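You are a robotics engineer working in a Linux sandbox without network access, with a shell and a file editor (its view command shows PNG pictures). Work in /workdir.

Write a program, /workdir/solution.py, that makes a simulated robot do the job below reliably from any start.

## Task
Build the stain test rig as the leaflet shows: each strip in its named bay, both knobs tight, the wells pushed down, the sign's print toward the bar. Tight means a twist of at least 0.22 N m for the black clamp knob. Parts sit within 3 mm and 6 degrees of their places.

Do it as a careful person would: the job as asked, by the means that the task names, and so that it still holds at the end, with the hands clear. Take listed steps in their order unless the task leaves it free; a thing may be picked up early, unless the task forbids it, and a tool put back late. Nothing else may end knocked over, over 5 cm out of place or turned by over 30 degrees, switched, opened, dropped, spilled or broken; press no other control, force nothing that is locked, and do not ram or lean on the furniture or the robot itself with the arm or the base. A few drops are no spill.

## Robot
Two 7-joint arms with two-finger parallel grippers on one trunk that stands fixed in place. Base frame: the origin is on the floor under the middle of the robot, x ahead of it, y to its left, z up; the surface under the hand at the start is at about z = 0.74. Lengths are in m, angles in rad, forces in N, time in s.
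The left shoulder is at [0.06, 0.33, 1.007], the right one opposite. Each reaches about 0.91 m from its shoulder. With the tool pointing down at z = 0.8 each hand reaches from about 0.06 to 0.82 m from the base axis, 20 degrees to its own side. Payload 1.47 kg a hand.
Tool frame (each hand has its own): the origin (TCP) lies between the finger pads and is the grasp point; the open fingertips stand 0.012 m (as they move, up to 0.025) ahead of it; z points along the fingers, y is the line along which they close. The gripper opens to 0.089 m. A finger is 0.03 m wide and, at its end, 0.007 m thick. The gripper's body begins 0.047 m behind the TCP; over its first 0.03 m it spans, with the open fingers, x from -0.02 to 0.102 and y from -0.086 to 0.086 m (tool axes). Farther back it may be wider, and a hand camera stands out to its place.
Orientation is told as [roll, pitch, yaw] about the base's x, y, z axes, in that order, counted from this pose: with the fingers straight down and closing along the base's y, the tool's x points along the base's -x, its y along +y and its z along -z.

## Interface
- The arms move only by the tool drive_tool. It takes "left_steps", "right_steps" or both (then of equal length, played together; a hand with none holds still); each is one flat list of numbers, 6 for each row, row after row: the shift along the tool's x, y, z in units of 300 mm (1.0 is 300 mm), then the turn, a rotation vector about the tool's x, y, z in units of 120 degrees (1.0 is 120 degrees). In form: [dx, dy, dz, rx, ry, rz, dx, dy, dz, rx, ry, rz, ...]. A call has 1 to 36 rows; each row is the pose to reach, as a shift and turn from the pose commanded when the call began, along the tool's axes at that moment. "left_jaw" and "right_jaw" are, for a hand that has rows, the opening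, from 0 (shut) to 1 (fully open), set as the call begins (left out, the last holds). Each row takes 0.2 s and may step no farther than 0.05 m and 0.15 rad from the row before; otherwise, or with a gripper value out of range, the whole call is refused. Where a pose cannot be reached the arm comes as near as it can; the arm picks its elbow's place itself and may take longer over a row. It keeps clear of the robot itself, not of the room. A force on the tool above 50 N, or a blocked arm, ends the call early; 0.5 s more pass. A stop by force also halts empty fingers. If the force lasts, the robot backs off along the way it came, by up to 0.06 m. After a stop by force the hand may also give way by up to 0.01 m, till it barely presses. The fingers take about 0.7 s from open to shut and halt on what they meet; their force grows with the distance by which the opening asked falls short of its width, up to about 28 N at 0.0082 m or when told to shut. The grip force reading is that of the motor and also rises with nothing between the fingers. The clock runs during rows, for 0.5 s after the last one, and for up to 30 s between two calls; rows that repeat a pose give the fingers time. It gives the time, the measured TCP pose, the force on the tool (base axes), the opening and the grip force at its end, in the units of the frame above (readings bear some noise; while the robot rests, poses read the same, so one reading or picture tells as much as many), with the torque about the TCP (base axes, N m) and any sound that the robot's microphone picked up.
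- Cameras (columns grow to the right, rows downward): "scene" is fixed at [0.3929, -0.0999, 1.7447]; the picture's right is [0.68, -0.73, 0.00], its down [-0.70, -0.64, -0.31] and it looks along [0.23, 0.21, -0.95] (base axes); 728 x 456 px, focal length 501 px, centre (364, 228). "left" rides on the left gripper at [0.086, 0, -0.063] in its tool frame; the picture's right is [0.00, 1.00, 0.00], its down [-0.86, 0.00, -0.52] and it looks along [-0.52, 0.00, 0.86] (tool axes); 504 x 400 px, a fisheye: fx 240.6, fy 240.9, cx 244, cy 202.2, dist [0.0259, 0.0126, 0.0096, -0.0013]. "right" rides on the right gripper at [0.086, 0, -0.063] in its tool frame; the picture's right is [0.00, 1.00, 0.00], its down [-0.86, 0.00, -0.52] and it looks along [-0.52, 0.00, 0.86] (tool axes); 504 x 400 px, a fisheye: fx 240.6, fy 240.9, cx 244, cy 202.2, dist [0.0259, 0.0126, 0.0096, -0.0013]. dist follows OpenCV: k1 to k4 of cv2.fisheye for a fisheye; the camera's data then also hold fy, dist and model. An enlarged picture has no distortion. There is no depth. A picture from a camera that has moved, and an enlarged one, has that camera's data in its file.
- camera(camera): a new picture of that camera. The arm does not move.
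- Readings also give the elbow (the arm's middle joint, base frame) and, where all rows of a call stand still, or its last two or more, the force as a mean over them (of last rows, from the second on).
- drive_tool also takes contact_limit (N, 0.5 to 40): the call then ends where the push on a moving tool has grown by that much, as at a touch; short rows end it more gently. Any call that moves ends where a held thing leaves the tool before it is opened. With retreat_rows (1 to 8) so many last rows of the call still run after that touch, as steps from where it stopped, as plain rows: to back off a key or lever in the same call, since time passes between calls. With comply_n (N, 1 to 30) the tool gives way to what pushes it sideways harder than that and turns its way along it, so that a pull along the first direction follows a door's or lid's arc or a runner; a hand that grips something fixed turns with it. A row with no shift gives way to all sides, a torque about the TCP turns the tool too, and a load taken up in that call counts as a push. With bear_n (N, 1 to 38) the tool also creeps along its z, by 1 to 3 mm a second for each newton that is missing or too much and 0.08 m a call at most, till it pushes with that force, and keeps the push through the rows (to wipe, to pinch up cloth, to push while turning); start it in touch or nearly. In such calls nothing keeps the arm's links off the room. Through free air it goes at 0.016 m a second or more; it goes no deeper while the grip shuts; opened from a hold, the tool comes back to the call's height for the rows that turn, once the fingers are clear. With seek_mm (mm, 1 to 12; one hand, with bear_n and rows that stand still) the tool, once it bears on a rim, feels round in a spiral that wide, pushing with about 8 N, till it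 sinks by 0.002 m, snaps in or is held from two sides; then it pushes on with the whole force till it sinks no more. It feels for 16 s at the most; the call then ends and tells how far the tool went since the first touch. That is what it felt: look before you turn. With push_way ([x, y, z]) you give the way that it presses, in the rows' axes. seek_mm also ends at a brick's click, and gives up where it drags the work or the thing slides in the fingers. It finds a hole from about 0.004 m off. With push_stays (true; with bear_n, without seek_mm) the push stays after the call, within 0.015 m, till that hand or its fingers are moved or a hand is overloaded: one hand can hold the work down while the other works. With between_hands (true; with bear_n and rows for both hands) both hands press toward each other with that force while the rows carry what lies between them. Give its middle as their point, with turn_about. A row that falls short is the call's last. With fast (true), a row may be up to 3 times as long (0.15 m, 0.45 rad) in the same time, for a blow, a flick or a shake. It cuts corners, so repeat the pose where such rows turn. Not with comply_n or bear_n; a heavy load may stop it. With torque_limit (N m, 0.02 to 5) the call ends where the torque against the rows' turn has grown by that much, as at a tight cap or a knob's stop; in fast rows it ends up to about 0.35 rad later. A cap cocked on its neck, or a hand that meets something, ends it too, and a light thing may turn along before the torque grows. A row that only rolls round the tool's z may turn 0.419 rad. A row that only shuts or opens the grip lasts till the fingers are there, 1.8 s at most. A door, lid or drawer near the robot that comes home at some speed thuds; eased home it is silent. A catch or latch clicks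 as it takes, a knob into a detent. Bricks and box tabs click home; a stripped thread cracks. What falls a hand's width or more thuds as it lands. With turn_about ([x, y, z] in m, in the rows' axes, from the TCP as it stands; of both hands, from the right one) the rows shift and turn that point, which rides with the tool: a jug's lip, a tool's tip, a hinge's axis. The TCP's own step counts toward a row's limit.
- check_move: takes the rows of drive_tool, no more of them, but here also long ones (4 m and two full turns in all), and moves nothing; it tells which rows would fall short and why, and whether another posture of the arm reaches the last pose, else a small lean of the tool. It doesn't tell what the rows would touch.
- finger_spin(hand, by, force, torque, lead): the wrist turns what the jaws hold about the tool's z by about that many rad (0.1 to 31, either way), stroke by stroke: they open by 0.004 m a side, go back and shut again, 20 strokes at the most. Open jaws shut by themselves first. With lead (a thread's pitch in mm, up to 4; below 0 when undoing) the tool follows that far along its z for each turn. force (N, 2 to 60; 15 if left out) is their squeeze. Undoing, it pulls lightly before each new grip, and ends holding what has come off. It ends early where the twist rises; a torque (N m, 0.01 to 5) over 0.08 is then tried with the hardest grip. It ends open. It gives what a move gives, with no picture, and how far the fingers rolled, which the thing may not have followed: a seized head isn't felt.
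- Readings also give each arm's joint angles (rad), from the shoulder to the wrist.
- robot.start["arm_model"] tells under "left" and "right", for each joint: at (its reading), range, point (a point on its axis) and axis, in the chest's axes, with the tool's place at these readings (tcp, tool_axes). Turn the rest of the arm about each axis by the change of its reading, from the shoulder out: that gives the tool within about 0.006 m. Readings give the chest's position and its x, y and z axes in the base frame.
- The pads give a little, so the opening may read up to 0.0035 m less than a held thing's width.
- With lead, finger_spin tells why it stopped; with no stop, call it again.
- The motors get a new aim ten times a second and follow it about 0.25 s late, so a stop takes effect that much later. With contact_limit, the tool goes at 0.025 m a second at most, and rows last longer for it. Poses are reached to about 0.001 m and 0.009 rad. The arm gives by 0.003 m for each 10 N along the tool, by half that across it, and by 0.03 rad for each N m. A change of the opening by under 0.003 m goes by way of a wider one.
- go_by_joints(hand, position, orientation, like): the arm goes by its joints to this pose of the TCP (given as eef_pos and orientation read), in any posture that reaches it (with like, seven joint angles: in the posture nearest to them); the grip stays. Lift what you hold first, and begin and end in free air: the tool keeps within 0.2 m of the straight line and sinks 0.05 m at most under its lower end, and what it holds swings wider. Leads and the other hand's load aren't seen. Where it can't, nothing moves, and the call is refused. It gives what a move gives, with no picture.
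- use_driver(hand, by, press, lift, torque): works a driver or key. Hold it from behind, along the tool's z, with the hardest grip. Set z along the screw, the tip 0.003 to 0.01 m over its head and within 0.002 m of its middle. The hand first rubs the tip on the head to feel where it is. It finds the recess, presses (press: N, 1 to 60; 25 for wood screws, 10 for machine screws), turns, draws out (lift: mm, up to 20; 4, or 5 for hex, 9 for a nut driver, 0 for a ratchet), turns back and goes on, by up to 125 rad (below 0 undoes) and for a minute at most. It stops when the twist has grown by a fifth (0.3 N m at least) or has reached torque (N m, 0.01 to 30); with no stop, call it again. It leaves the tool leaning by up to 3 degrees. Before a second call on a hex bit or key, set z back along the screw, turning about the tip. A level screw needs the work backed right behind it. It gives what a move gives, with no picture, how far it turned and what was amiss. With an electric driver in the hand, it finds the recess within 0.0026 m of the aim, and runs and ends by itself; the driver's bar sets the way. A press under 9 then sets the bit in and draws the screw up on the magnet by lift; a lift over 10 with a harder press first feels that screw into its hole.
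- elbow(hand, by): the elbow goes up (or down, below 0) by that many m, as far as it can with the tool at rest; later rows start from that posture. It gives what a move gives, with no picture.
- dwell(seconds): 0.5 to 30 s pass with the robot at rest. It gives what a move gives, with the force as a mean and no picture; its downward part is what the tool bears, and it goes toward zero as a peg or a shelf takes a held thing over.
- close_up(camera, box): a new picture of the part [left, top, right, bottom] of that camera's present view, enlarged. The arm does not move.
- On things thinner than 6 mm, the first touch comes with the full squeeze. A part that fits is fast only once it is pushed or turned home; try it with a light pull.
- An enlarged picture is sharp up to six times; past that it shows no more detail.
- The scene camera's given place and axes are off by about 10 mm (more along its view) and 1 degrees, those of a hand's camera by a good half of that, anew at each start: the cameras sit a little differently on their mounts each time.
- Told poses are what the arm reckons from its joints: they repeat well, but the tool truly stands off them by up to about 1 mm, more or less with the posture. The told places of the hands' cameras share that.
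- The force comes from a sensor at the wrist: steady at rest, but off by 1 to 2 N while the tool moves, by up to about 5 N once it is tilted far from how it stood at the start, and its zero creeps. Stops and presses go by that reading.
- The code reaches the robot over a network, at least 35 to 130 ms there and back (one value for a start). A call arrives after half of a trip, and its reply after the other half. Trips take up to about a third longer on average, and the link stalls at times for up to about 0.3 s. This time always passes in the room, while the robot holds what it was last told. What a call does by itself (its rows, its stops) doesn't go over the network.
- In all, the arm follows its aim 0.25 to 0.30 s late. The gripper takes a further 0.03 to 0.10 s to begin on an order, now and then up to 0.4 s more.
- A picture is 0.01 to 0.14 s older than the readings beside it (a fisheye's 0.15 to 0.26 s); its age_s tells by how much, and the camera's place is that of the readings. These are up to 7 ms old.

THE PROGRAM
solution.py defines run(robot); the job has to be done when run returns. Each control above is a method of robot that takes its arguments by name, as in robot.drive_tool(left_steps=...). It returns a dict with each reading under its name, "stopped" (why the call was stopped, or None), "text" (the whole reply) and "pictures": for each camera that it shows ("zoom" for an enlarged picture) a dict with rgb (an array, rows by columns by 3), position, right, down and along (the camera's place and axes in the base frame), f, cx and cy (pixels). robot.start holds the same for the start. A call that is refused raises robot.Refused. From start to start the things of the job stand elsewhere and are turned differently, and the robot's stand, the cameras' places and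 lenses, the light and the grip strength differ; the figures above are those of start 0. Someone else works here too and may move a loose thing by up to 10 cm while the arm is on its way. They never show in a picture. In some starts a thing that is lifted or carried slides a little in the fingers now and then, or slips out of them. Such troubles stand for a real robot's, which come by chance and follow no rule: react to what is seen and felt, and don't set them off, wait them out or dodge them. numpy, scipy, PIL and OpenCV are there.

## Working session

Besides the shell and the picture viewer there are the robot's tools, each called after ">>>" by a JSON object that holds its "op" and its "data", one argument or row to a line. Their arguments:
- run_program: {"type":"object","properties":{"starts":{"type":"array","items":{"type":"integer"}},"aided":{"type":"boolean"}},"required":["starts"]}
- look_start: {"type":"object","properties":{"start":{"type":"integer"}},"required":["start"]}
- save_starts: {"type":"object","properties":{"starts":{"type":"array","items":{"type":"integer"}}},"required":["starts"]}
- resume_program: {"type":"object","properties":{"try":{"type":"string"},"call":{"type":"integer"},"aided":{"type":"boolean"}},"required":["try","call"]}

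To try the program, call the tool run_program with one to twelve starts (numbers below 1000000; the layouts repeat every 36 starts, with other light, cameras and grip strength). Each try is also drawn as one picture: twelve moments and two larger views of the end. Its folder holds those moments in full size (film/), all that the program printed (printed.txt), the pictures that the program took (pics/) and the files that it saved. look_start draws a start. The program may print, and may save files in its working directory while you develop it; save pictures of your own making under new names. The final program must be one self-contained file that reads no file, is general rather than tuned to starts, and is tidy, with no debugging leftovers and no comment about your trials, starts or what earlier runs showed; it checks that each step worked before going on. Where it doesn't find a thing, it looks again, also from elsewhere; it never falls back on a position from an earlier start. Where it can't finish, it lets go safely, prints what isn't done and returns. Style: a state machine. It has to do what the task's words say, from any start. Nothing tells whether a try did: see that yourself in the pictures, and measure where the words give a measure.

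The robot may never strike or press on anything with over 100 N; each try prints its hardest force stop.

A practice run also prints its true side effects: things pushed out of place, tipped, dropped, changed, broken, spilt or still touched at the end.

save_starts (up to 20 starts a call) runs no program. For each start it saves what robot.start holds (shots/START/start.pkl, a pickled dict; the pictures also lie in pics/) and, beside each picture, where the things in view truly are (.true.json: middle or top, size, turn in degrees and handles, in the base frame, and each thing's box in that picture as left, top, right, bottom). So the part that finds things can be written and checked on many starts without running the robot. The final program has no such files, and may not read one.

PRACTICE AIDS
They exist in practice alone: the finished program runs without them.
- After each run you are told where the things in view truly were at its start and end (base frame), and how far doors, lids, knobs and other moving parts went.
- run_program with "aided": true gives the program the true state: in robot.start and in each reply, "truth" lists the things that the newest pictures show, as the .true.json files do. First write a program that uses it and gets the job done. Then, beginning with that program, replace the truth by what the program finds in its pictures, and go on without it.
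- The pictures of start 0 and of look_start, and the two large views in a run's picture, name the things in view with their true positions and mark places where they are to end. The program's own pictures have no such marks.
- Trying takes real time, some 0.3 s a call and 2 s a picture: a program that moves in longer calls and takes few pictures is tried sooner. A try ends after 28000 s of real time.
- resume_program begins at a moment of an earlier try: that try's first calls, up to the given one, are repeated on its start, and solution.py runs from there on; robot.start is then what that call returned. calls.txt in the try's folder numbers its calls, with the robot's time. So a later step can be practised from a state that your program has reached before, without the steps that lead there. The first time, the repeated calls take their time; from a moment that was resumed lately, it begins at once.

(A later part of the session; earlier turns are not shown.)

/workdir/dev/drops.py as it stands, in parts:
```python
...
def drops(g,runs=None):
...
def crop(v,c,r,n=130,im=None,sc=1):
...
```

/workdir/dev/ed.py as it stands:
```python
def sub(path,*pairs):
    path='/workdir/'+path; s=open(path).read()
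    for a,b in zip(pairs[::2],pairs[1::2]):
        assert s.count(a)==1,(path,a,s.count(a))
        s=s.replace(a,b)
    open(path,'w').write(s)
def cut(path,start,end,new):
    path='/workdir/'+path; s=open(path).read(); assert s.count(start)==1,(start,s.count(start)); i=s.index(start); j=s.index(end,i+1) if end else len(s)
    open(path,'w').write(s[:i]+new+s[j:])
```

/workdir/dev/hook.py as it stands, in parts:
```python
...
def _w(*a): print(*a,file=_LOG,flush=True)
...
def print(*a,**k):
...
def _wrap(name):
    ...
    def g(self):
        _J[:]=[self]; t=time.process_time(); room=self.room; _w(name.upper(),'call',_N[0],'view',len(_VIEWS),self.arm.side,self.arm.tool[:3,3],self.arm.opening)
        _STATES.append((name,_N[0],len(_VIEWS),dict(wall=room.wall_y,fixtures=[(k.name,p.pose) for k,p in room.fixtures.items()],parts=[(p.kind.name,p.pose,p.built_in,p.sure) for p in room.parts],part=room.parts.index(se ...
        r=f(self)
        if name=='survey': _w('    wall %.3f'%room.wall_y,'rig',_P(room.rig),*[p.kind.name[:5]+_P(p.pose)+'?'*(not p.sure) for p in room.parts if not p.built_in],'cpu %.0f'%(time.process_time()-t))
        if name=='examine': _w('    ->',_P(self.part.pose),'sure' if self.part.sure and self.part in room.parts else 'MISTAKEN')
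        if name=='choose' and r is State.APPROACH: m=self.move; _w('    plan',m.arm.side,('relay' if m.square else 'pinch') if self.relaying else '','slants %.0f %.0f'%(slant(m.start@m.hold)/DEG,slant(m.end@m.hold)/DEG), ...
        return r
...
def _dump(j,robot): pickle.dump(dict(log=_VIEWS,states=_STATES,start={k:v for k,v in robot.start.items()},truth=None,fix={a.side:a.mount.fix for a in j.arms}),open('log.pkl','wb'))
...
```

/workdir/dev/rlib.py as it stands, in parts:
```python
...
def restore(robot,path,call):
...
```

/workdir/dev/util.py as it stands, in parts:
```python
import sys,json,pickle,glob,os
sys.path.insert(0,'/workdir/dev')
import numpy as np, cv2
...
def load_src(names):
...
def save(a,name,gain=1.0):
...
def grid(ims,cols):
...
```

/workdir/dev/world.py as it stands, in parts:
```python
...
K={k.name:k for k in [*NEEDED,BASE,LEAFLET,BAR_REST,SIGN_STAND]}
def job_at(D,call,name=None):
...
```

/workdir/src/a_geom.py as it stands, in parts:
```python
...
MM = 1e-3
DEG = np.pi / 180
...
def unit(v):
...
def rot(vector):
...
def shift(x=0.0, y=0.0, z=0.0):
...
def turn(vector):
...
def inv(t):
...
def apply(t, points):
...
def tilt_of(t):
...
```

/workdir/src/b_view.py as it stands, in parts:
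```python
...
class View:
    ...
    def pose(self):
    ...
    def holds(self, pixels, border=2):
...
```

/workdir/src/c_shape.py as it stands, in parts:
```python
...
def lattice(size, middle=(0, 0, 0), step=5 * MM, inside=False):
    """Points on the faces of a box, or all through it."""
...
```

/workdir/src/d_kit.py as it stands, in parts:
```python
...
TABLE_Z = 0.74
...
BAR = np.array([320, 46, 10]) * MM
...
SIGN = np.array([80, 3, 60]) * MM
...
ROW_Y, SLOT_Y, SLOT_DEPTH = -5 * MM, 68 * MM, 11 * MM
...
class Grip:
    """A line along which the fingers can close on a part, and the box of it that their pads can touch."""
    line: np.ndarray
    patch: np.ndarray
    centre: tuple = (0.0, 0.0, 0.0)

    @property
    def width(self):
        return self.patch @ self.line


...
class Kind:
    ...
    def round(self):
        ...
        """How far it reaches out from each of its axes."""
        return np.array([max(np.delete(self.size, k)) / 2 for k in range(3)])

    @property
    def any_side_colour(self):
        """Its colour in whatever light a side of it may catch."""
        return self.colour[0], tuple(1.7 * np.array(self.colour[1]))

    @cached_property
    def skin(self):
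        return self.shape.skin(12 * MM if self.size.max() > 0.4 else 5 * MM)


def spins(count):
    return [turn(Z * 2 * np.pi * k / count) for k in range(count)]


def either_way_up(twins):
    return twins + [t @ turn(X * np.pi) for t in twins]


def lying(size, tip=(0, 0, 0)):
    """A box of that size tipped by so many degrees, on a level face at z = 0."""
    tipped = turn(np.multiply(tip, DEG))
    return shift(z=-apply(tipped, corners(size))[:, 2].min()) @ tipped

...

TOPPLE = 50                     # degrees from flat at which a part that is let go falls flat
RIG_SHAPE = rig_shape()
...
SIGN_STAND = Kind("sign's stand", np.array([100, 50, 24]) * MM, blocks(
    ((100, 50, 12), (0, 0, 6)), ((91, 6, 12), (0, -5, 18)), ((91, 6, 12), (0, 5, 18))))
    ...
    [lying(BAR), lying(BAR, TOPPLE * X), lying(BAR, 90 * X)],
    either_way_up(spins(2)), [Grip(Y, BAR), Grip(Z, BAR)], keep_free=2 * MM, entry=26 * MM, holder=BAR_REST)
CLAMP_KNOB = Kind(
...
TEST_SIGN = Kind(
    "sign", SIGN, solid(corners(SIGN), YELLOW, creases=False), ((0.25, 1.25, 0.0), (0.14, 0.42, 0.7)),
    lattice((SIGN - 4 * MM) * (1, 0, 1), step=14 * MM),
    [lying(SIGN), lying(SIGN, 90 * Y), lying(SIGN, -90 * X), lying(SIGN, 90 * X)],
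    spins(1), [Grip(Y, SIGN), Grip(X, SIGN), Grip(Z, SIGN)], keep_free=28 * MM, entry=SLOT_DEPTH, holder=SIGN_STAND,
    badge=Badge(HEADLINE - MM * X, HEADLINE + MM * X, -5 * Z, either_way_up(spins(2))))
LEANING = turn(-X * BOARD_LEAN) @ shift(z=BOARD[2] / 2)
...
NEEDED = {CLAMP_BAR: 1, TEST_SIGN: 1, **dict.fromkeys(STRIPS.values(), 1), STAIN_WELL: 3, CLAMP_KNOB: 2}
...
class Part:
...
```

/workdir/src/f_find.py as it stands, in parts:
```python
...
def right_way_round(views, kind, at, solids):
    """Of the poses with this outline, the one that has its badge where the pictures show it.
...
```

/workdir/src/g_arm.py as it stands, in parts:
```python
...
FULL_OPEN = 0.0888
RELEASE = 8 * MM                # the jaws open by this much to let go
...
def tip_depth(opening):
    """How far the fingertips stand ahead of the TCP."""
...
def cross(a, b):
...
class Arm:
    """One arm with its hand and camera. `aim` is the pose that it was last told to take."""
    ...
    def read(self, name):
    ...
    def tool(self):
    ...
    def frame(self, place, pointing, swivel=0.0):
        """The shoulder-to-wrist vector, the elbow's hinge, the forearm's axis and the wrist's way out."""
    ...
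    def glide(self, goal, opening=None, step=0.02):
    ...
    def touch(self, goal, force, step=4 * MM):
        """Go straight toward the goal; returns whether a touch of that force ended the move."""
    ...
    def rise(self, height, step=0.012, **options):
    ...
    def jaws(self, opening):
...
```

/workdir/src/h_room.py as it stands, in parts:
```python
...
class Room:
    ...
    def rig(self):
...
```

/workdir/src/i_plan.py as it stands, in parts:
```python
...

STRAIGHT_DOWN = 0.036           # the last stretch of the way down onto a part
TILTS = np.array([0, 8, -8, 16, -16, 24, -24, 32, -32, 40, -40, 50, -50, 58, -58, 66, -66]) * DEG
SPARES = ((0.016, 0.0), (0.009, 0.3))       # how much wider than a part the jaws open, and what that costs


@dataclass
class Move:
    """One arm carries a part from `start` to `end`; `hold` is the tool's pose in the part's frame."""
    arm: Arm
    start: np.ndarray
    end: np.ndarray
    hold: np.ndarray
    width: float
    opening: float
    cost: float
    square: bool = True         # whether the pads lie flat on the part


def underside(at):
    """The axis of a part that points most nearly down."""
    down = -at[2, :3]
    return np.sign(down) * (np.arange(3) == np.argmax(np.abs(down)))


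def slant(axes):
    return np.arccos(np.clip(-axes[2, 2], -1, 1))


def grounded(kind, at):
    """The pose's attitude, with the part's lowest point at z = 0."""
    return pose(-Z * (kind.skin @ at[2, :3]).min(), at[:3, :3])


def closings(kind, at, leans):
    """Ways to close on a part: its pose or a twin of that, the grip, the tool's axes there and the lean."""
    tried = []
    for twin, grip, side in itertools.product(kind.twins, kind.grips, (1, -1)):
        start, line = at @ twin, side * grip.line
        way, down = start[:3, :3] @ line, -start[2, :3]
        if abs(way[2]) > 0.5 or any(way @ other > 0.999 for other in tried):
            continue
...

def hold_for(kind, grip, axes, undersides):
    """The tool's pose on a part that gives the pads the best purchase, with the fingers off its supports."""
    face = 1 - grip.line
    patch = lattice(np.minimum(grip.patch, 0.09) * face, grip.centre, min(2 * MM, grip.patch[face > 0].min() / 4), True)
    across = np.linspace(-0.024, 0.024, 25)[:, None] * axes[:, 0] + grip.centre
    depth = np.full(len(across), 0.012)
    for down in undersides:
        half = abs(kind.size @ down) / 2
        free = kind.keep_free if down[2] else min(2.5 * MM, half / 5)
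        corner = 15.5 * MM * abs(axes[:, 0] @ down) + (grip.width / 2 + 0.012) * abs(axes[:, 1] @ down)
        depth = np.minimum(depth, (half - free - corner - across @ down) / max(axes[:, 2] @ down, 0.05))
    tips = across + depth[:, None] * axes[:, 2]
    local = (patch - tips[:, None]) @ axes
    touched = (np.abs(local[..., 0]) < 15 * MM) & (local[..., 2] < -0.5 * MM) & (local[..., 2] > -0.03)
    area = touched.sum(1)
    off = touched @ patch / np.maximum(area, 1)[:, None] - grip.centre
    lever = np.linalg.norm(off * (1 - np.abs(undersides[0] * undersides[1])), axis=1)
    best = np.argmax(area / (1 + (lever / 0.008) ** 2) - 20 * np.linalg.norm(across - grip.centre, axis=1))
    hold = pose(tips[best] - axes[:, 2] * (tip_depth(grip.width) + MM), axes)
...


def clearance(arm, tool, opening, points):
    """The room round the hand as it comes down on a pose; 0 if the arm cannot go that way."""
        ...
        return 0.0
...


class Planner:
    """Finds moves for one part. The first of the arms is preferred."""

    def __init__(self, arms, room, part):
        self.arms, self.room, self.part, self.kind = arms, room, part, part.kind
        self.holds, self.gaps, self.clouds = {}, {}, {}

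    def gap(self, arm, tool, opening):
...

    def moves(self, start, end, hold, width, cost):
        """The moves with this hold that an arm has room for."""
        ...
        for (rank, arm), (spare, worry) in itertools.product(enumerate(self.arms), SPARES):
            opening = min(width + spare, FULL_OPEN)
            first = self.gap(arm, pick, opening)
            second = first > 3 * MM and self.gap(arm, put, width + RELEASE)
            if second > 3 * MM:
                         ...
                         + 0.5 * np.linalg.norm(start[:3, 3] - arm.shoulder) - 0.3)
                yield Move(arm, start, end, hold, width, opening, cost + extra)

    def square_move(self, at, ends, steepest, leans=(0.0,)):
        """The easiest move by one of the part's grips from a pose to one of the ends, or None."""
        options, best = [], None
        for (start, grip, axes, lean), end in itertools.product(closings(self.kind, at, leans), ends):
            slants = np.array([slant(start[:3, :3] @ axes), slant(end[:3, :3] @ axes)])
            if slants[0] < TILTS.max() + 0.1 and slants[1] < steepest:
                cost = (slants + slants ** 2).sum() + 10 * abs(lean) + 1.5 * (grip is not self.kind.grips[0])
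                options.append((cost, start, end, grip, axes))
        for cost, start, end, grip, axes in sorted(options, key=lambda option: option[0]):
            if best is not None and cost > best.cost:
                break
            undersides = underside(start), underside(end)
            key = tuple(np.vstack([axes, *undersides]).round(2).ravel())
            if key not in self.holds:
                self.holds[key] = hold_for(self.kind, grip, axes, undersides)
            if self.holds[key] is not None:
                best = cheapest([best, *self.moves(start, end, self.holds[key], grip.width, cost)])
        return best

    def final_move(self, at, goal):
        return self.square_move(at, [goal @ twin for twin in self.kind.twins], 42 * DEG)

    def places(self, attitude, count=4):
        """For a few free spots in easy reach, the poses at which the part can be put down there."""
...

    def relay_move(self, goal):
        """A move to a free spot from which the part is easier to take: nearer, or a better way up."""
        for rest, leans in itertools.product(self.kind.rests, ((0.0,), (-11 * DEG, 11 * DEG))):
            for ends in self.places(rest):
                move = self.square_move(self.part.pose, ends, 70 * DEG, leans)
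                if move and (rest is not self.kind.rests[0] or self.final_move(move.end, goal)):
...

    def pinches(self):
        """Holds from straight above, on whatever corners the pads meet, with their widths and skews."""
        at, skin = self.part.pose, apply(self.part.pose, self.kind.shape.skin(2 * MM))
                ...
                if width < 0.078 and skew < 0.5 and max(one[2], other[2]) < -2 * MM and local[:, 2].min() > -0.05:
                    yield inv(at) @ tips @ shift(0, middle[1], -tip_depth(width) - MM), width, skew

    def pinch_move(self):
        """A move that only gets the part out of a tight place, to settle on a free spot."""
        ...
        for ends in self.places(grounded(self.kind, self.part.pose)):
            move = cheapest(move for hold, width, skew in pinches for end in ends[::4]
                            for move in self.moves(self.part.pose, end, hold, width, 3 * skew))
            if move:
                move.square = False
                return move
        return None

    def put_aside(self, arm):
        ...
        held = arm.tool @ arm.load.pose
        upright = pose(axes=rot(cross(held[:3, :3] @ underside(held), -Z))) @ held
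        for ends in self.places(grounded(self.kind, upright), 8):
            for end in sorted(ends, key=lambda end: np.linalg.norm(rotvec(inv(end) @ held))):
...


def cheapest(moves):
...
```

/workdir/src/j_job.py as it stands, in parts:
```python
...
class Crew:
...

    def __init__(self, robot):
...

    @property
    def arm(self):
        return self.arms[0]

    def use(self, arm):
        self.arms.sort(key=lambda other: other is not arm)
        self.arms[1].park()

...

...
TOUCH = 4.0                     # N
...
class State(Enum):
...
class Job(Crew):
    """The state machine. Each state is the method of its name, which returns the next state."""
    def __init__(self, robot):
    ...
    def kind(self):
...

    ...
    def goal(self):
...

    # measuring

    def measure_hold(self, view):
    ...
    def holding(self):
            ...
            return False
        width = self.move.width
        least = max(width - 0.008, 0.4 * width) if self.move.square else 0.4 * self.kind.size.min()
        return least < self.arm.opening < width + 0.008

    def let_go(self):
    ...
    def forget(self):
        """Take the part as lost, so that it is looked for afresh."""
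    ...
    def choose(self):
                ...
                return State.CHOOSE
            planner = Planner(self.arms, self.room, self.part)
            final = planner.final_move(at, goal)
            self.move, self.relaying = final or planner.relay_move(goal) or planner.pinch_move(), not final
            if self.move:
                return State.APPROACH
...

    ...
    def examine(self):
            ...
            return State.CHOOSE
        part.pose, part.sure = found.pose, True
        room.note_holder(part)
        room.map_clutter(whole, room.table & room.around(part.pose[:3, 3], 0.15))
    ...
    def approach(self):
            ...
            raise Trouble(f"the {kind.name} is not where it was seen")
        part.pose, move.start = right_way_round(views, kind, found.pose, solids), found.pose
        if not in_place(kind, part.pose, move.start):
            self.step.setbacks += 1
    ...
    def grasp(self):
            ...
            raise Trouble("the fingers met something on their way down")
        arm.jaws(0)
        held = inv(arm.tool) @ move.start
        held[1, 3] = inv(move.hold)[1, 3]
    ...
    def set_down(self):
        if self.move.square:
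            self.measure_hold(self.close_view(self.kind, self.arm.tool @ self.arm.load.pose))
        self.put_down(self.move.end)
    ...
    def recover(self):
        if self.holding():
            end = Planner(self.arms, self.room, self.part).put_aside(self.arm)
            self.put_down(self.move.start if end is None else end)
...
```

```bash
cd /workdir
cat > /tmp/e.py <<'EOF'
import sys; sys.path.insert(0,'/workdir/dev')
from ed import *
sub('src/d_kit.py',
'''    centre: tuple = (0.0, 0.0, 0.0)

''','''    centre: tuple = (0.0, 0.0, 0.0)
    squeeze: float = np.inf     # the jaws are told to close by this much more than its width

''',
'''    spins(1), [Grip(Y, SIGN), Grip(X, SIGN), Grip(Z, SIGN)], keep_free=28 * MM, entry=SLOT_DEPTH, holder=SIGN_STAND,
''','''    spins(1), [Grip(Y, SIGN), Grip(X, SIGN, squeeze=2.5 * MM), Grip(Z, SIGN, squeeze=2.5 * MM)],
    keep_free=28 * MM, entry=SLOT_DEPTH, holder=SIGN_STAND,
''')
cut('src/i_plan.py','STRAIGHT_DOWN = 0.036','def clearance','''STRAIGHT_DOWN = 0.036           # the last stretch of the way down onto a part
THIN = 6 * MM                   # a part lower than this is gripped with the fingertips on the table
TILTS = np.array([0, 8, -8, 16, -16, 24, -24, 32, -32, 40, -40, 50, -50, 58, -58, 66, -66]) * DEG
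SPARES = ((0.016, 0.0), (0.009, 0.3))       # how much wider than a part the jaws open, and what that costs


@dataclass
class Move:
    """One arm carries a part from `start` to `end`; `hold` is the tool's pose in the part's frame."""
    arm: Arm
    start: np.ndarray
    end: np.ndarray
    hold: np.ndarray
    grip: Grip
    opening: float
    cost: float


def underside(at):
    """The axis of a part that points most nearly down."""
    down = -at[2, :3]
    return np.sign(down) * (np.arange(3) == np.argmax(np.abs(down)))


def slant(axes):
    return np.arccos(np.clip(-axes[2, 2], -1, 1))


def grounded(kind, at):
    """The pose's attitude, with the part's lowest point at z = 0."""
    return pose(-Z * (kind.skin @ at[2, :3]).min(), at[:3, :3])


def levelled(kind, at):
    """The nearest attitude in which the part lies squarely on z = 0."""
    return grounded(kind, turn(cross(at[:3, :3] @ underside(at), -Z)) @ at)


def lies_low(kind, at):
    return apply(at, kind.skin)[:, 2].max() < TABLE_Z + THIN


def settled(kind, at):
    """A measured pose, put exactly flat on the table if the part lies so low."""
    return shift(*at[:2, 3], TABLE_Z) @ levelled(kind, at) if lies_low(kind, at) else at


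def leeway(kind, at):
    """The way down in a resting part's frame, and how far from its middle the fingers may reach that way."""
    down = underside(at)
    height = abs(kind.size @ down)
    if height < THIN:
        return np.r_[-at[2, :3], at[2, 3] - TABLE_Z]
    return np.r_[down, height / 2 - (kind.keep_free if down[2] else 2.5 * MM)]


def closings(kind, at):
    """Ways to close on a part: its pose or a twin of that, the grip, and the tool's axes there."""
    tried = []
    for twin, grip, side in itertools.product(kind.twins, kind.grips, (1, -1)):
        start, line = at @ twin, side * grip.line
        way, down = start[:3, :3] @ line, -start[2, :3]
        if abs(way[2]) > 0.8 or any(way @ other > 0.999 for other in tried):
            continue
        tried.append(way)
        for tilt in TILTS:
            ahead = rot(line * tilt) @ unit(down - line * (line @ down))
            yield start, grip, np.column_stack([cross(line, ahead), line, ahead])


def hold_for(kind, grip, axes, leeways):
    """The tool's pose on a part that gives the pads the best purchase within the leeways, or None."""
    face = 1 - grip.line
    size = np.minimum(grip.patch, 0.09) * face
    patch = lattice(size, grip.centre, min(2 * MM, size[face > 0].min() / 4), inside=True)
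    across = np.linspace(-0.024, 0.024, 25)[:, None] * axes[:, 0] + grip.centre
    depth = np.full(len(across), 0.012)
    for *down, reach in leeways:
        corner = 15.5 * MM * abs(axes[:, 0] @ down) + (grip.width / 2 + 0.012) * abs(axes[:, 1] @ down)
        depth = np.minimum(depth, (reach - corner - across @ down) / max(axes[:, 2] @ down, 0.05))
    tips = across + depth[:, None] * axes[:, 2]
    local = (patch - tips[:, None]) @ axes
    touched = (np.abs(local[..., 0]) < 15 * MM) & (local[..., 2] < -0.5 * MM) & (local[..., 2] > -0.03)
    count = touched.sum(1)
    off = touched @ patch / np.maximum(count, 1)[:, None] - grip.centre
    lever = np.linalg.norm(off * (1 - np.abs(leeways[:, :3].prod(0))), axis=1)
    best = np.argmax(count / (1 + (lever / 0.008) ** 2) - 20 * np.linalg.norm(across - grip.centre, axis=1))
    hold = pose(tips[best] - axes[:, 2] * (tip_depth(grip.width) + MM), axes)
    area = touched[best].mean() * size[face > 0].prod()
    return hold if area > 15 * MM ** 2 and gap(hold, grip.width + 0.03, kind.skin) > 4 * MM else None


''')
sub('src/i_plan.py',
'''    def moves(self, start, end, hold, width, cost):''','''    def moves(self, start, end, hold, grip, cost):''',
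'min(width + spare, FULL_OPEN)','min(grip.width + spare, FULL_OPEN)',
'self.gap(arm, put, width + RELEASE)','self.gap(arm, put, grip.width + RELEASE)',
'Move(arm, start, end, hold, width, opening','Move(arm, start, end, hold, grip, opening',
'steepest, leans=(0.0,)):','steepest):',
'''(start, grip, axes, lean), end in itertools.product(closings(self.kind, at, leans), ends)''','''(start, grip, axes), end in itertools.product(closings(self.kind, at), ends)''',
' + 10 * abs(lean)','',
'''            undersides = underside(start), underside(end)
            key = tuple(np.vstack([axes, *undersides]).round(2).ravel())
''','''            leeways = np.array([leeway(self.kind, start), leeway(self.kind, end)])
            key = (*axes.round(2).ravel(), *leeways.round(3).ravel())
''',
'axes, undersides)\n            if','axes, leeways)\n            if',
'self.holds[key], grip.width, cost)','self.holds[key], grip, cost)',
'''        for rest, leans in itertools.product(self.kind.rests, ((0.0,), (-11 * DEG, 11 * DEG))):
''','''        for rest in self.kind.rests:
''','ends, 70 * DEG, leans)','ends, 84 * DEG)',
'''with their widths and skews''','''with their grips and skews''',
'''-tip_depth(width) - MM), width, skew''','''-tip_depth(width) - MM), Grip(Y, width * Y), skew''',
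'''            move = cheapest(move for hold, width, skew in pinches for end in ends[::4]
                            for move in self.moves(self.part.pose, end, hold, width, 3 * skew))
            if move:
                move.square = False
''','''            move = cheapest(move for hold, grip, skew in pinches for end in ends[::4]
                            for move in self.moves(self.part.pose, end, hold, grip, 3 * skew))
            if move:
''',
'''        upright = pose(axes=rot(cross(held[:3, :3] @ underside(held), -Z))) @ held
        for ends in self.places(grounded(self.kind, upright), 8):''','''        for ends in self.places(levelled(self.kind, held), 8):''')
sub('src/j_job.py',
'''        width = self.move.width
        least = max(width - 0.008, 0.4 * width) if self.move.square else 0.4 * self.kind.size.min()
''','''        width = self.move.grip.width
        least = max(width - 0.008, 0.4 * width) if self.gripped_squarely else 0.4 * self.kind.size.min()
''',
'''        if self.move.square:
''','''        if self.gripped_squarely:
''',
'''    # measuring
''','''    @property
    def gripped_squarely(self):
        return self.move.grip in self.kind.grips

    # measuring
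''',
'''        part.pose, part.sure = found.pose, True
''','''        part.pose, part.sure = settled(kind, found.pose), True
''',
'''        part.pose, move.start = right_way_round(views, kind, found.pose, solids), found.pose
''','''        move.start = settled(kind, found.pose)
        part.pose = right_way_round(views, kind, move.start, solids)
''',
'''        arm.jaws(0)
''','''        if lies_low(self.kind, move.start):
            arm.touch(shift(z=-0.01) @ tool, TOUCH, MM)
            arm.glide(shift(z=tip_depth(move.grip.width) - tip_depth(move.opening) - 0.5 * MM) @ arm.aim)
        arm.jaws(move.grip.width - move.grip.squeeze)
''')
sub('dev/hook.py',"('relay' if m.square else 'pinch')","('relay' if self.gripped_squarely else 'pinch')")
EOF
python /tmp/e.py && cat > dev/p3.py <<'EOF'
from world import *
F=pickle.load(open('dev/fallsa.pkl','rb'))+pickle.load(open('dev/fallsb.pkl','rb')); Ds={}
def setup(name,kn,at,things,built):
    s=name.split('.')[0]
    if s not in Ds: Ds[s]=pickle.load(open(f'runs/017_start{s}/log.pkl','rb'))
    D=Ds[s]; j=job_at(D,[x[1] for x in D['states'] if x[0]=='choose'][0]); room=j.room
    room.parts=[Part(K[n],p) for n,p in things if K[n] in NEEDED]
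    for p,b in zip(room.parts,built): p.built_in=b
    j.part=Part(K[kn],settled(K[kn],at)); room.parts.append(j.part)
    return j
if __name__=='__main__':
  for name,kn,at,things,built in F:
    if len(sys.argv)>1 and not any(a in kn or a==name for a in sys.argv[1:]): continue
    j=setup(name,kn,at,things,built); kind=K[kn]; room=j.room; goal=room.rig@[s for s in j.steps if s.kind is kind][0].place
    # only things that were there before the part fell matter; clear fallen ones off the rig
    room.parts=[p for p in room.parts if p is j.part or p.built_in or np.abs(apply(inv(room.rig),p.pose[:3,3])[:2]/(.24,.14)).max()>1]
    o=[]; t=time.time()
    for k in range(4):
        pl=Planner(j.arms,room,j.part); f=pl.final_move(j.part.pose,goal); m=f or pl.relay_move(goal) or pl.pinch_move()
        if not m: o.append('NONE'); break
        sq=m.grip in kind.grips
        o.append('%s%s%.0f %.0f/%.0f'%('F' if f else 'r' if sq else 'p',m.arm.side[0].upper(),m.grip.width*1e3,slant(m.start@m.hold)/DEG,slant(m.end@m.hold)/DEG)+('' if f else '>%.0f'%(tilt_of(m.end)/DEG)))
        if f: break
        j.part.pose=shift(*m.end[:2,3],TABLE_Z)@levelled(kind,levelled(kind,m.end))
    print(name,kn[:5],'%.0f z%.0f'%(tilt_of(at)/DEG,(at[2,3]-TABLE_Z)*1e3),', '.join(o),'%.0fs'%(time.time()-t),end=' | ',flush=True)
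EOF
(OMP_NUM_THREADS=1 python dev/p3.py well strip > /tmp/a.txt 2>&1 & OMP_NUM_THREADS=1 python dev/p3.py knob sign bar > /tmp/b.txt 2>&1; wait; cat /tmp/a.txt; echo; cat /tmp/b.txt)
```

```text
4.3 well 180 z68 FL30 0/0 1s | 4.4 well 60 z20 FL30 24/36 1s | 4.5 well 0 z68 FL30 0/0 1s | 5.0 plast 1 z11 FL50 1/0 0s | 5.4 well 0 z18 FL30 0/0 0s | 5.5 well 55 z49 FL30 26/31 2s | 5.6 well 87 z14 FR30 50/37 0s | 6.3 well 0 z33 FL30 8/8 2s | 6.4 well 0 z33 FL30 0/0 1s | 6.5 well 13 z68 FL30 8/5 0s | 7.0 plast 1 z11 FL50 1/0 0s | 7.1 compo 1 z12 FL50 8/7 0s | 7.4 well 42 z61 FL30 18/25 2s | 7.5 well 60 z61 FL30 33/28 1s | 7.6 well 89 z15 FR30 50/39 1s | 8.2 well 1 z17 FL30 1/0 2s | 8.3 well 0 z33 FR30 0/0 1s | 8.4 well 2 z17 FR30 2/0 1s | 9.0 compo 1 z27 FL50 1/0 0s | 9.4 well 55 z51 FL30 34/23 1s | 9.5 well 0 z55 FR30 0/0 1s | 9.6 well 0 z18 FR30 0/0 1s | 10.0 plast 1 z11 FL50 1/1 0s | 10.1 pine  1 z33 FL50 0/1 0s | 10.2 compo 1 z38 FR50 1/1 0s | 10.6 well 86 z15 rL30 21/70>0, FL30 0/0 2s | 10.7 well 91 z28 rL30 18/75>0, FR30 0/0 2s | 10.8 well 91 z13 rR30 19/75>0, FR30 0/0 1s | 11.2 well 91 z14 rR36 8/9>90, FR30 50/40 3s | 11.3 well 0 z19 FR30 1/0 0s | 11.4 well 91 z14 rR30 19/75>0, FR30 0/0 1s | 
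4.0 clamp 0 z45 FL46 0/0 0s | 4.1 knob 1 z25 FL35 1/0 1s | 4.2 knob 1 z25 FL35 0/1 2s | 4.6 sign 106 z10 rL80 8/8>90, rL80 0/0>90, rL80 8/82>0, FL3 0/0 2s | 5.1 clamp 24 z39 FL46 34/24 0s | 5.2 knob 171 z13 rL35 50/33>90, FL35 50/40 2s | 5.7 sign 91 z12 rL60 1/8>90, rL80 8/82>0, FL3 0/0 2s | 6.0 clamp 10 z57 FL46 9/4 0s | 6.2 knob 90 z17 pR38 0/0>90, FL35 50/40 6s | 6.6 sign 88 z1 rR80 8/82>0, FL3 0/0 0s | 7.2 knob 0 z12 FR35 0/0 0s | 7.3 knob 90 z17 rR35 24/66>180, rR35 58/32>90, rL35 0/0>90, rL35 0/0>90 8s | 7.7 sign 3 z42 FL3 3/0 0s | 8.0 knob 89 z18 NONE 2s | 8.1 knob 179 z10 pR19 0/0>179, rL35 58/32>90, FL35 50/40 13s | 8.5 sign 76 z8 pL62 0/0>76, rL80 8/82>0, FR3 0/0 1s | 9.1 clamp 0 z32 NONE 2s | 9.3 knob 179 z10 rR35 32/58>90, FR35 50/40 2s | 9.7 sign 42 z22 rL80 16/26>0, FL3 0/0 1s | 10.3 clamp 17 z48 FL46 16/1 0s | 10.4 knob 159 z30 rL35 43/38>90, FL35 50/40 1s | 10.5 knob 179 z11 rR35 58/31>90, FL35 50/40 1s | 10.9 sign 91 z9 rR60 40/38>90, FL3 50/40 0s | 11.1 knob 179 z11 rR35 58/32>90, rL35 32/58>0, FR35 0/0 2s | 11.5 sign 81 z8 rL80 40/41>0, FR3 0/0 1s | 
```

```bash
cd /workdir && cat > /tmp/e.py <<'EOF'
import sys; sys.path.insert(0,'/workdir/dev')
from ed import *
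sub('src/d_kit.py','TOPPLE = 50 ','TOPPLE = 44 ')
sub('src/i_plan.py','''    return grounded(kind, turn(cross(at[:3, :3] @ underside(at), -Z)) @ at)
''','''    axis = cross(at[:3, :3] @ underside(at), -Z)
    return grounded(kind, turn(unit(axis) * np.arcsin(np.linalg.norm(axis))) @ at)
''',
'''    def __init__(self, arms, room, part):
        self.arms, self.room, self.part, self.kind = arms, room, part, part.kind
        self.holds, self.gaps, self.clouds = {}, {}, {}
''','''    def __init__(self, arms, room, part, goal):
        self.arms, self.room, self.part, self.kind, self.goal = arms, room, part, part.kind, goal
        self.holds, self.gaps, self.clouds, self.leads_on = {}, {}, {}, {}
''','"""Finds moves for one part. The','"""Finds moves that take one part toward its goal. The')
cut('src/i_plan.py','    def final_move','    def places','')
cut('src/i_plan.py','    def relay_move','    def pinches','''    @cached_property
    def stopovers(self):
        return [ends for rest in self.kind.rests for ends in self.places(rest)]

    def first_move(self, at, stops):
        """The first move of a way to the goal on which the part is put down and taken anew so often, or None."""
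        if not stops:
            return self.square_move(at, [self.goal @ twin for twin in self.kind.twins], 42 * DEG)
        for ends in self.stopovers:
            while move := self.square_move(at, [e for e in ends if self.leads_on.get((id(e), stops), True)], 84 * DEG):
                key, rested = (id(move.end), stops), on_table(self.kind, move.end)
                self.leads_on[key] = self.leads_on.get(key) or self.first_move(rested, stops - 1)
                if self.leads_on[key]:
                    return move
        return None

''')
cut('src/i_plan.py','def settled','def leeway','''def on_table(kind, at):
    return shift(*at[:2, 3], TABLE_Z) @ levelled(kind, at)


def settled(kind, at):
    """A measured pose, put exactly flat on the table if the part lies so low."""
    return on_table(kind, at) if lies_low(kind, at) else at


''')
sub('src/j_job.py','''            planner = Planner(self.arms, self.room, self.part)
            final = planner.final_move(at, goal)
            self.move, self.relaying = final or planner.relay_move(goal) or planner.pinch_move(), not final
''','''            planner = Planner(self.arms, self.room, self.part, goal)
            direct = planner.first_move(at, 0)
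            self.move = direct or planner.first_move(at, 1) or planner.first_move(at, 2) or planner.pinch_move()
            self.relaying = not direct
''','Planner(self.arms, self.room, self.part).put','Planner(self.arms, self.room, self.part, self.goal).put')
sub('dev/p3.py','pl=Planner(j.arms,room,j.part); f=pl.final_move(j.part.pose,goal); m=f or pl.relay_move(goal) or','pl=Planner(j.arms,room,j.part,goal); f=pl.first_move(j.part.pose,0); m=f or pl.first_move(j.part.pose,1) or pl.first_move(j.part.pose,2) or','shift(*m.end[:2,3],TABLE_Z)@levelled(kind,levelled(kind,m.end))','on_table(kind,m.end)')
EOF
python /tmp/e.py; cat > /tmp/t.py <<'EOF'
import sys; sys.path.insert(0,'/workdir/dev')
from drops import *
g=load_src('abcdef'); ims=[]
for name,D,d,V,t in drops(g,[6,7,8,9]):
    if name in('6.2','7.3','8.0','8.1','9.1','8.5'):
        v=(g['nearest'](V,np.array(t['centre']),1) or V)[0]; print(name,t['centre'])
        im=crop(v,t['centre'],.13,260); cv2.putText(im,name,(2,12),0,.45,(0,255,0)); ims.append(im)
save(grid(ims,3),'a1')
EOF
(OMP_NUM_THREADS=1 python dev/p3.py knob > /tmp/a.txt 2>&1 & OMP_NUM_THREADS=1 python dev/p3.py sign 10.6 11.2 > /tmp/b.txt 2>&1; python /tmp/t.py; wait; cat /tmp/a.txt; echo; cat /tmp/b.txt)
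```

```text
6.2 [0.693, -0.098, 0.758]
7.3 [0.579, -0.132, 0.757]
8.0 [0.766, 0.005, 0.758]
8.1 [0.711, -0.147, 0.751]
8.5 [0.704, 0.129, 0.748]
9.1 [0.654, -0.036, 0.772]
4.1 knob 1 z25 FL35 1/0 1s | 4.2 knob 1 z25 FL35 0/1 2s | 5.2 knob 171 z13 rL35 50/33>90, FL35 50/40 2s | 6.2 knob 90 z17 pR38 0/0>90, FL35 50/40 7s | 7.2 knob 0 z12 FR35 0/0 0s | 7.3 knob 90 z17 rR35 24/66>180, rR35 58/32>90, FL35 50/40 12s | 8.0 knob 89 z18 NONE 3s | 8.1 knob 179 z10 pR19 0/0>179, rL35 58/32>90, FL35 50/40 16s | 9.3 knob 179 z10 rR35 32/58>90, FR35 50/40 2s | 10.4 knob 159 z30 rL35 43/38>90, FL35 50/40 1s | 10.5 knob 179 z11 rR35 58/31>90, FL35 50/40 2s | 11.1 knob 179 z11 rR35 58/32>90, FR35 50/40 2s | 
4.6 sign 106 z10 rL80 8/8>90, rL80 8/82>0, FL3 0/0 5s | 5.7 sign 91 z12 rL60 1/8>90, rL80 8/82>0, FL3 0/0 5s | 6.6 sign 88 z1 rR80 8/82>0, FL3 0/0 0s | 7.7 sign 3 z42 FL3 3/0 0s | 8.5 sign 76 z8 pL62 0/0>76, rL80 8/82>0, FR3 0/0 2s | 9.7 sign 42 z22 rL80 16/26>0, FL3 0/0 1s | 10.6 well 86 z15 rL30 21/70>0, FL30 0/0 2s | 10.9 sign 91 z9 rR60 40/38>90, FL3 50/40 1s | 11.2 well 91 z14 rR36 8/9>90, FR30 50/40 4s | 11.5 sign 81 z8 rL80 40/41>0, FR3 0/0 1s | 
```

View /workdir/view/a1.png

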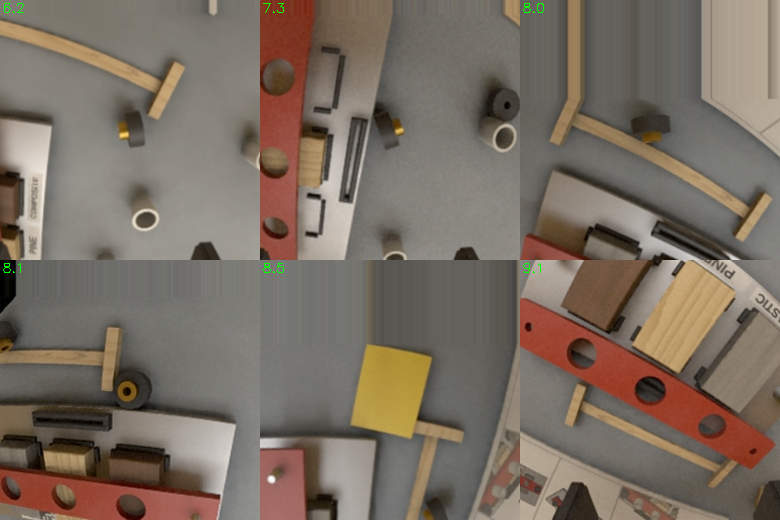

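```bash
cd /workdir && for r in runs/011* runs/015* runs/017*; do grep -A12 "^>>.*left the tool\|^>>.*does not sit in\|^>>.*not where" $r/trace.txt | grep "^>>\|fallen" | grep -v "done" | head -6 | sed "s|^|${r#runs/} |; s/; the comm.*//" | cut -c1-120; done
```

```text
011_start0 >> plastic strip in its bay, carry: stopped (left hand): the held thing left the tool
011_start0 >> plastic strip in its bay, choose: no plastic strip is in sight
011_start0 >> plastic strip in its bay, choose: no plastic strip is in sight
011_start0 >> plastic strip in its bay, approach: the plastic strip is not where it was seen
011_start0 >> plastic strip in its bay, choose: no plastic strip is in sight
011_start0 >> plastic strip in its bay, choose: no plastic strip is in sight
011_start2 >> pine strip in its bay, grasp: stopped in row 7 (left hand): the held thing left the tool
011_start2 >> composite strip in its bay, seat: stopped in row 17 (left hand): the held thing left the tool
011_start2 >> composite strip in its bay, choose: no composite strip is in sight
011_start2 >> composite strip in its bay, choose: no composite strip is in sight
015_start0 >> composite strip in its bay, carry: stopped in row 6 (left hand): the held thing left the tool
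015_start0     fallen 0.89[0.811 0.347 0.752]68/1 0.60[0.812 0.347 0.756]69/11 0.55[0.812 0.35  0.761]-110/14
015_start1 >> clamp bar on the studs, carry: stopped in row 4 (left hand): the held thing left the tool
015_start1     fallen 0.96[0.724 0.06  0.757]-88/0 0.95[0.724 0.06  0.757]91/1 0.72[0.722 0.136 0.757]-88/1
017_start5 >> pine strip in its bay, carry: stopped in row 6 (left hand): the held thing left the tool
017_start5     fallen 0.80[0.578 0.521 0.752]146/0 0.54[0.577 0.522 0.76 ]142/41 0.54[0.568 0.528 0.761]126/105
017_start5 >> knob 1 tight, grasp: stopped in row 9 (left hand): the held thing left the tool
017_start5     fallen 0.96[ 0.64  -0.156  0.753]42/41 0.93[ 0.64  -0.156  0.753]-5/41 0.57[ 0.638 -0.159  0.754]179/23
017_start6 >> sign in its slot, print toward the bar, carry: stopped (left hand): the held thing left the tool
017_start6     fallen 0.99[0.413 0.196 0.741]-44/88 0.99[0.413 0.196 0.741]135/91 0.99[0.413 0.195 0.741]-44/89
017_start6 >> sign in its slot, print toward the bar, carry: stopped (left hand): the held thing left the tool
017_start6     fallen 1.00[0.381 0.123 0.741]-78/88 0.99[0.381 0.123 0.741]101/91 0.99[0.381 0.123 0.741]101/91
017_start6 >> sign in its slot, print toward the bar, set_down: stopped (left hand): the held thing left the tool
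017_start6     fallen 0.99[0.355 0.158 0.741]-89/90 0.99[0.355 0.158 0.741]-89/90 0.99[0.355 0.158 0.741]90/89
```

```bash
cd /workdir && cat > /tmp/e.py <<'EOF'
import sys; sys.path.insert(0,'/workdir/dev')
from ed import *
sub('src/d_kit.py','''    either_way_up(spins(2)), [Grip(Y, BAR), Grip(Z, BAR)], keep_free''','''    either_way_up(spins(2)), [Grip(Y, BAR), Grip(Z, BAR), Grip(Y, BAR, 0.122 * X)],
    keep_free''')
sub('src/i_plan.py','''SPARES = ''','''DEPTHS = ((0.012, 0.0), (0.004, 0.5))       # how far the fingertips go past a grip's centre, and what that costs
SPARES = ''',
'''    tried = []
''','''    tried = set()
''','''        if abs(way[2]) > 0.8 or any(way @ other > 0.999 for other in tried):
            continue
        tried.append(way)
''','''        key = (*way.round(2), *apply(start, grip.centre).round(3))
        if abs(way[2]) > 0.8 or key in tried:
            continue
        tried.add(key)
''','def hold_for(kind, grip, axes, leeways):','def hold_for(kind, grip, axes, deepest, leeways):','np.full(len(across), 0.012)','np.full(len(across), deepest)',
'''                options.append((cost, start, end, grip, axes))
        for cost, start, end, grip, axes in''','''                options += [(cost + worry, start, end, grip, axes, depth) for depth, worry in DEPTHS]
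        for cost, start, end, grip, axes, depth in''',
'key = (*axes.round(2)','key = (grip, depth, *axes.round(2)','grip, axes, leeways)\n            if','grip, axes, depth, leeways)\n            if')
EOF
python /tmp/e.py; (OMP_NUM_THREADS=1 python dev/p3.py 6.2 7.3 8.0 8.1 > /tmp/a.txt 2>&1 & OMP_NUM_THREADS=1 python dev/p3.py bar 8.5 10.6 11.2 > /tmp/b.txt 2>&1; wait; cat /tmp/a.txt; echo; cat /tmp/b.txt)
cat >> dev/rlib.py <<'EOF'
def go_on(j,robot,state):
    sv=Job.survey
    def first(self): Job.survey=sv; return state
    Job.survey=first
    try: j.run()
    finally: _dump(j,robot)
EOF
cat > dev/x14.py <<'EOF'

_jw=Arm.jaws
def _jw2(self,o):
    _jw(self,o); _w('    jaws',o,self.opening,self.read('wrist_force'),self.read('grip_force'),self.tool[2,3])
Arm.jaws=_jw2
def run(robot):
    j=restore(robot,'017_start6',362); a=j.arm
    D=pickle.load(open('/workdir/runs/017_start6/log.pkl','rb')); d=[s for s in D['states'] if s[1]==362 and s[0]=='carry'][0][3]
    a.load=Part(TEST_SIGN,d['load'])
    a.glide(shift(-.04,.0,-.02)@a.aim@turn(X*.45)); j.let_go(); a.jaws(.06); a.rise(.07); j.forget(); go_on(j,robot,State.SEARCH)
EOF
./mk.sh dev/hook.py dev/rlib.py dev/x14.py
```

```text
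6.2 knob 90 z17 pR38 0/0>90, FL35 50/40 8s | 7.3 knob 90 z17 rR35 24/66>180, rR35 58/32>90, FL35 50/40 16s | 8.0 knob 89 z18 NONE 4s | 8.1 knob 179 z10 pR19 0/0>179, rL35 58/32>90, FL35 50/40 18s | 
4.0 clamp 0 z45 FL46 0/0 0s | 5.1 clamp 24 z39 FL46 34/24 0s | 6.0 clamp 10 z57 FL46 9/4 0s | 8.5 sign 76 z8 pL62 0/0>76, rL80 8/82>0, FR3 0/0 2s | 9.1 clamp 0 z32 FL46 0/0 1s | 10.3 clamp 17 z48 FL46 16/1 0s | 10.6 well 86 z15 rL30 21/70>0, FL30 0/0 2s | 11.2 well 91 z14 rR30 13/1>90, FL30 50/40 2s | 
```

>>> {"op": "resume_program", "data": {
  "try": "017_start6",
  "call": 362
}}

```text
start 6: the program ran to its end; ended at 1041 s after 93 calls; force stops 0; side effects: none; picture: runs/021_start6/film.png
truly, at the start (base frame, m): test rig base middle [0.492, 0.02, 0.773], turned 12.0 degrees; plastic test strip middle [0.49, 0.369, 0.752], turned 174.0 degrees; pine test strip middle [0.641, 0.445, 0.752], turned 57.0 degrees; composite test strip middle [0.474, 0.2, 0.752], turned 97.0 degrees; red clamp bar middle [0.743, -0.005, 0.757], turned -90.0 degrees; white stain well middle [0.505, -0.156, 0.758], turned 117.0 degrees; white stain well middle [0.739, -0.248, 0.758], turned -20.0 degrees; white stain well middle [0.613, -0.155, 0.758], turned 47.0 degrees; yellow test sign middle [0.613, 0.289, 0.782], turned -84.0 degrees; black clamp knob middle [0.452, -0.225, 0.751], turned 108.0 degrees; black clamp knob middle [0.694, -0.403, 0.751], turned -76.0 degrees; pine card stand middle [0.612, 0.288, 0.752], turned -84.0 degrees; east letter tile middle [0.543, -0.48, 0.75], turned -170.0 degrees; pine bar rest middle [0.743, -0.005, 0.746], turned -90.0 degrees
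truly, at the end (base frame, m): test rig base middle [0.491, 0.02, 0.773], turned 12.0 degrees; plastic test strip middle [0.418, -0.001, 0.767], turned 11.0 degrees; pine test strip middle [0.493, 0.014, 0.767], turned 12.0 degrees; composite test strip middle [0.567, 0.03, 0.767], turned 12.0 degrees; red clamp bar middle [0.492, 0.015, 0.785], turned 12.0 degrees; white stain well middle [0.418, 0.0, 0.798], turned -147.0 degrees; white stain well middle [0.566, 0.031, 0.798], turned 25.0 degrees; white stain well middle [0.491, 0.016, 0.798], turned 68.0 degrees; yellow test sign middle [0.378, 0.185, 0.77], turned -90.0 degrees; black clamp knob middle [0.355, -0.014, 0.801], turned 145.0 degrees; black clamp knob middle [0.629, 0.043, 0.801], turned -60.0 degrees; pine card stand middle [0.611, 0.288, 0.752], turned -84.0 degrees; pine bar rest middle [0.744, -0.005, 0.746], turned -90.0 degrees
sign in its slot, print toward the bar, search: the right arm has no clear way to [ 0.3  -0.5   1.02]
sign in its slot, print toward the bar, survey: the right arm has no clear way to [ 0.3  -0.5   1.02]
sign in its slot, print toward the bar, survey: the right arm has no clear way to [ 0.3  -0.5   1.02]
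sign in its slot, print toward the bar, survey: the right arm has no clear way to [ 0.3  -0.5   1.02]
sign in its slot, print toward the bar, survey: the right arm has no clear way to [ 0.3  -0.5   1.02]
sign in its slot, print toward the bar, survey: the right arm has no clear way to [ 0.3  -0.5   1.02]
sign in its slot, print toward the bar, survey: the right arm has no clear way to [ 0.3  -0.5   1.02]
sign in its slot, print toward the bar, survey: the right arm has no clear way to [ 0.3  -0.5   1.02]
sign in its slot, print toward the bar, survey: the right arm has no clear way to [ 0.3  -0.5   1.02]
sign in its slot, print toward the bar, survey: the right arm has no clear way to [ 0.3  -0.5   1.02]
sign in its slot, print toward the bar, survey: the right arm has no clear way to [ 0.3  -0.5   1.02]
sign in its slot, print toward the bar, survey: the right arm has no clear way to [ 0.3  -0.5   1.02]
sign in its slot, print toward the bar, survey: the right arm has no clear way to [ 0.3  -0.5   1.02]
sign in its slot, print toward the bar, survey: the right arm has no clear way to [ 0.3  -0.5   1.02]
sign in its slot, print toward the bar, survey: the right arm has no clear way to [ 0.3  -0.5   1.02]
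sign in its slot, print toward the bar, survey: the right arm has no clear way to [ 0.3  -0.5   1.02]
sign in its slot, print toward the bar, survey: the right arm has no clear way to [ 0.3  -0.5   1.02]
sign in its slot, print toward the bar, survey: the right arm has no clear way to [ 0.3  -0.5   1.02]
sign in its slot, print toward the bar, survey: the right arm has no clear way to [ 0.3  -0.5   1.02]
sign in its slot, print toward the bar, survey: the right arm has no clear way to [ 0.3  -0.5   1.02]
sign in its slot, print toward the bar, survey: the right arm has no clear way to [ 0.3  -0.5   1.02]
sign in its slot, print toward the bar, survey: the right arm has no clear way to [ 0.3  -0.5   1.02]
while clearing the hands: the right arm has no clear way to [ 0.3  -0.5   1.02]
Not done: sign in its slot, print toward the bar
```

```bash
cd /workdir && grep -v "^SURVEY\|^RECOVER\|no clear\|pin_down" runs/021_start6/trace.txt | cut -c1-190 | head -40
```

```text
    jaws 0.011300000000000001 0.0108 [ 0.   0.3 -2.8] 0.0 0.8005
    jaws 0.06 0.06 [ 0.2  0.4 -2.7] 0.0 0.8004
SEARCH call 5 view 0 left [0.4568 0.2372 0.8708] 0.06
    jaws 0.0888 0.0888 [ 0.2  0.4 -2.6] 0.2 0.8706
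    fallen 0.99[0.462 0.265 0.741]163/88 0.62[0.462 0.266 0.747]163/75 0.62[0.447 0.253 0.774]-103/89
EXAMINE call 15 view 3 left [0.4534 0.2655 0.9302] 0.0888
    -> [0.462 0.265 0.742]163/90 sure
CHOOSE call 27 view 9 left [0.4616 0.2645 0.8463] 0.0888
    plan left relay slants 0 0 open 89 cost 1.50 [0.462 0.265 0.742]163/90 [0.507 0.184 0.742]119/90 cpu 8.3
APPROACH call 27 view 9 left [0.4616 0.2645 0.8463] 0.0888
    fit approach sign v [9] sup 1.00 seen 1.00 [-0.6  0.9  0.1] [-0.6 -0.1  0.2]
GRASP call 30 view 10 left [0.4616 0.2645 0.8463] 0.0888
    call 35 drive_tool t 938.2 stopped in row 8 (left hand): the force on the tool changed by as much   [0.4622, 0.2641, 0.752] [-0.3, -0.3, -0.2] 0.0888
    jaws 0.0775 0.0801 [-0.8 -0.2  2.6] 5.2 0.7555
SET_DOWN call 38 view 10 left [0.4619 0.2642 0.7907] 0.0801
    fit measure_hold sign v [10] sup 1.00 seen 0.76 [ 0.2 -0.  -0.2] [-0.1 -0.  -0.1]
    fit measure_hold sign v [10] sup 1.00 seen 0.76 [ 0.2 -0.  -0.2] [-0.1 -0.  -0.1]
    fit measure_hold sign v [10] sup 1.00 seen 0.76 [ 0.2 -0.  -0.2] [-0.1 -0.  -0.1]
    call 44 drive_tool t 954.5 stopped in row 12 (left hand): the force on the tool changed by as muc   [0.5068, 0.184, 0.756] [-0.5, 0.2, 0.4] 0.0801
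    jaws 0.08810000000000001 0.0888 [-0.3 -0.2 -0.2] 0.1 0.7559
SEARCH call 46 view 11 left [0.5065 0.1838 0.8263] 0.0888
    fit refit_rig rig v [11, 12, 13] sup 0.76 seen 0.44 [-0.9 -0.2 -0.2] [-0.1  0.  -0. ]
    fallen 0.99[0.507 0.184 0.741]120/88 0.99[0.507 0.184 0.741]120/88 0.99[0.507 0.184 0.741]120/88
EXAMINE call 56 view 14 left [0.5069 0.1838 0.9297] 0.0888
    -> [0.507 0.184 0.742]120/90 sure
CHOOSE call 68 view 20 left [0.5065 0.1841 0.8466] 0.0888
    plan right relay slants 8 82 open 89 cost 5.60 [0.507 0.184 0.742]120/90 [0.378 0.184 0.77 ]-90/0 cpu 0.8
APPROACH call 68 view 20 left [0.5065 0.1841 0.8466] 0.0888
    jaws 0.0888 0.0885 [-0.2 -0.1 -0.3] 0.1 1.0203
    fit approach sign v [20] sup 1.00 seen 1.00 [-0.3  0.4 -1.2] [0.4 0.1 0.3]
GRASP call 75 view 21 right [0.507  0.1844 0.8588] 0.0885
    call 80 drive_tool t 1013.4 stopped in row 8 (right hand): the force on the tool changed by as muc   [0.494, 0.1761, 0.7545] [-0.2, -0.5, 0.7] 0.0885
    jaws 0.0775 0.0801 [-0.3 -0.3  2.4] 5.6 0.7578
SET_DOWN call 83 view 21 right [0.4939 0.1763 0.7926] 0.0801
    fit measure_hold sign v [21] sup 1.00 seen 0.74 [ 0.3 -0.2  0.1] [0.1 0.1 0.1]
    fit measure_hold sign v [21] sup 1.00 seen 0.74 [ 0.3 -0.2  0.1] [0.2 0.1 0.1]
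    fit measure_hold sign v [21] sup 1.00 seen 0.74 [ 0.4 -0.2  0.1] [0.2 0.1 0.1]
    call 90 drive_tool t 1035.6 stopped in row 12 (right hand): the force on the tool changed by as mu   [0.3627, 0.1848, 0.7854] [-0.9, -1.9, -2.4] 0.0801
    jaws 0.08810000000000001 0.0885 [-0.9 -2.3 -2. ] 0.0 0.7855
SEARCH call 92 view 22 right [0.3623 0.1847 0.8562] 0.0885
```

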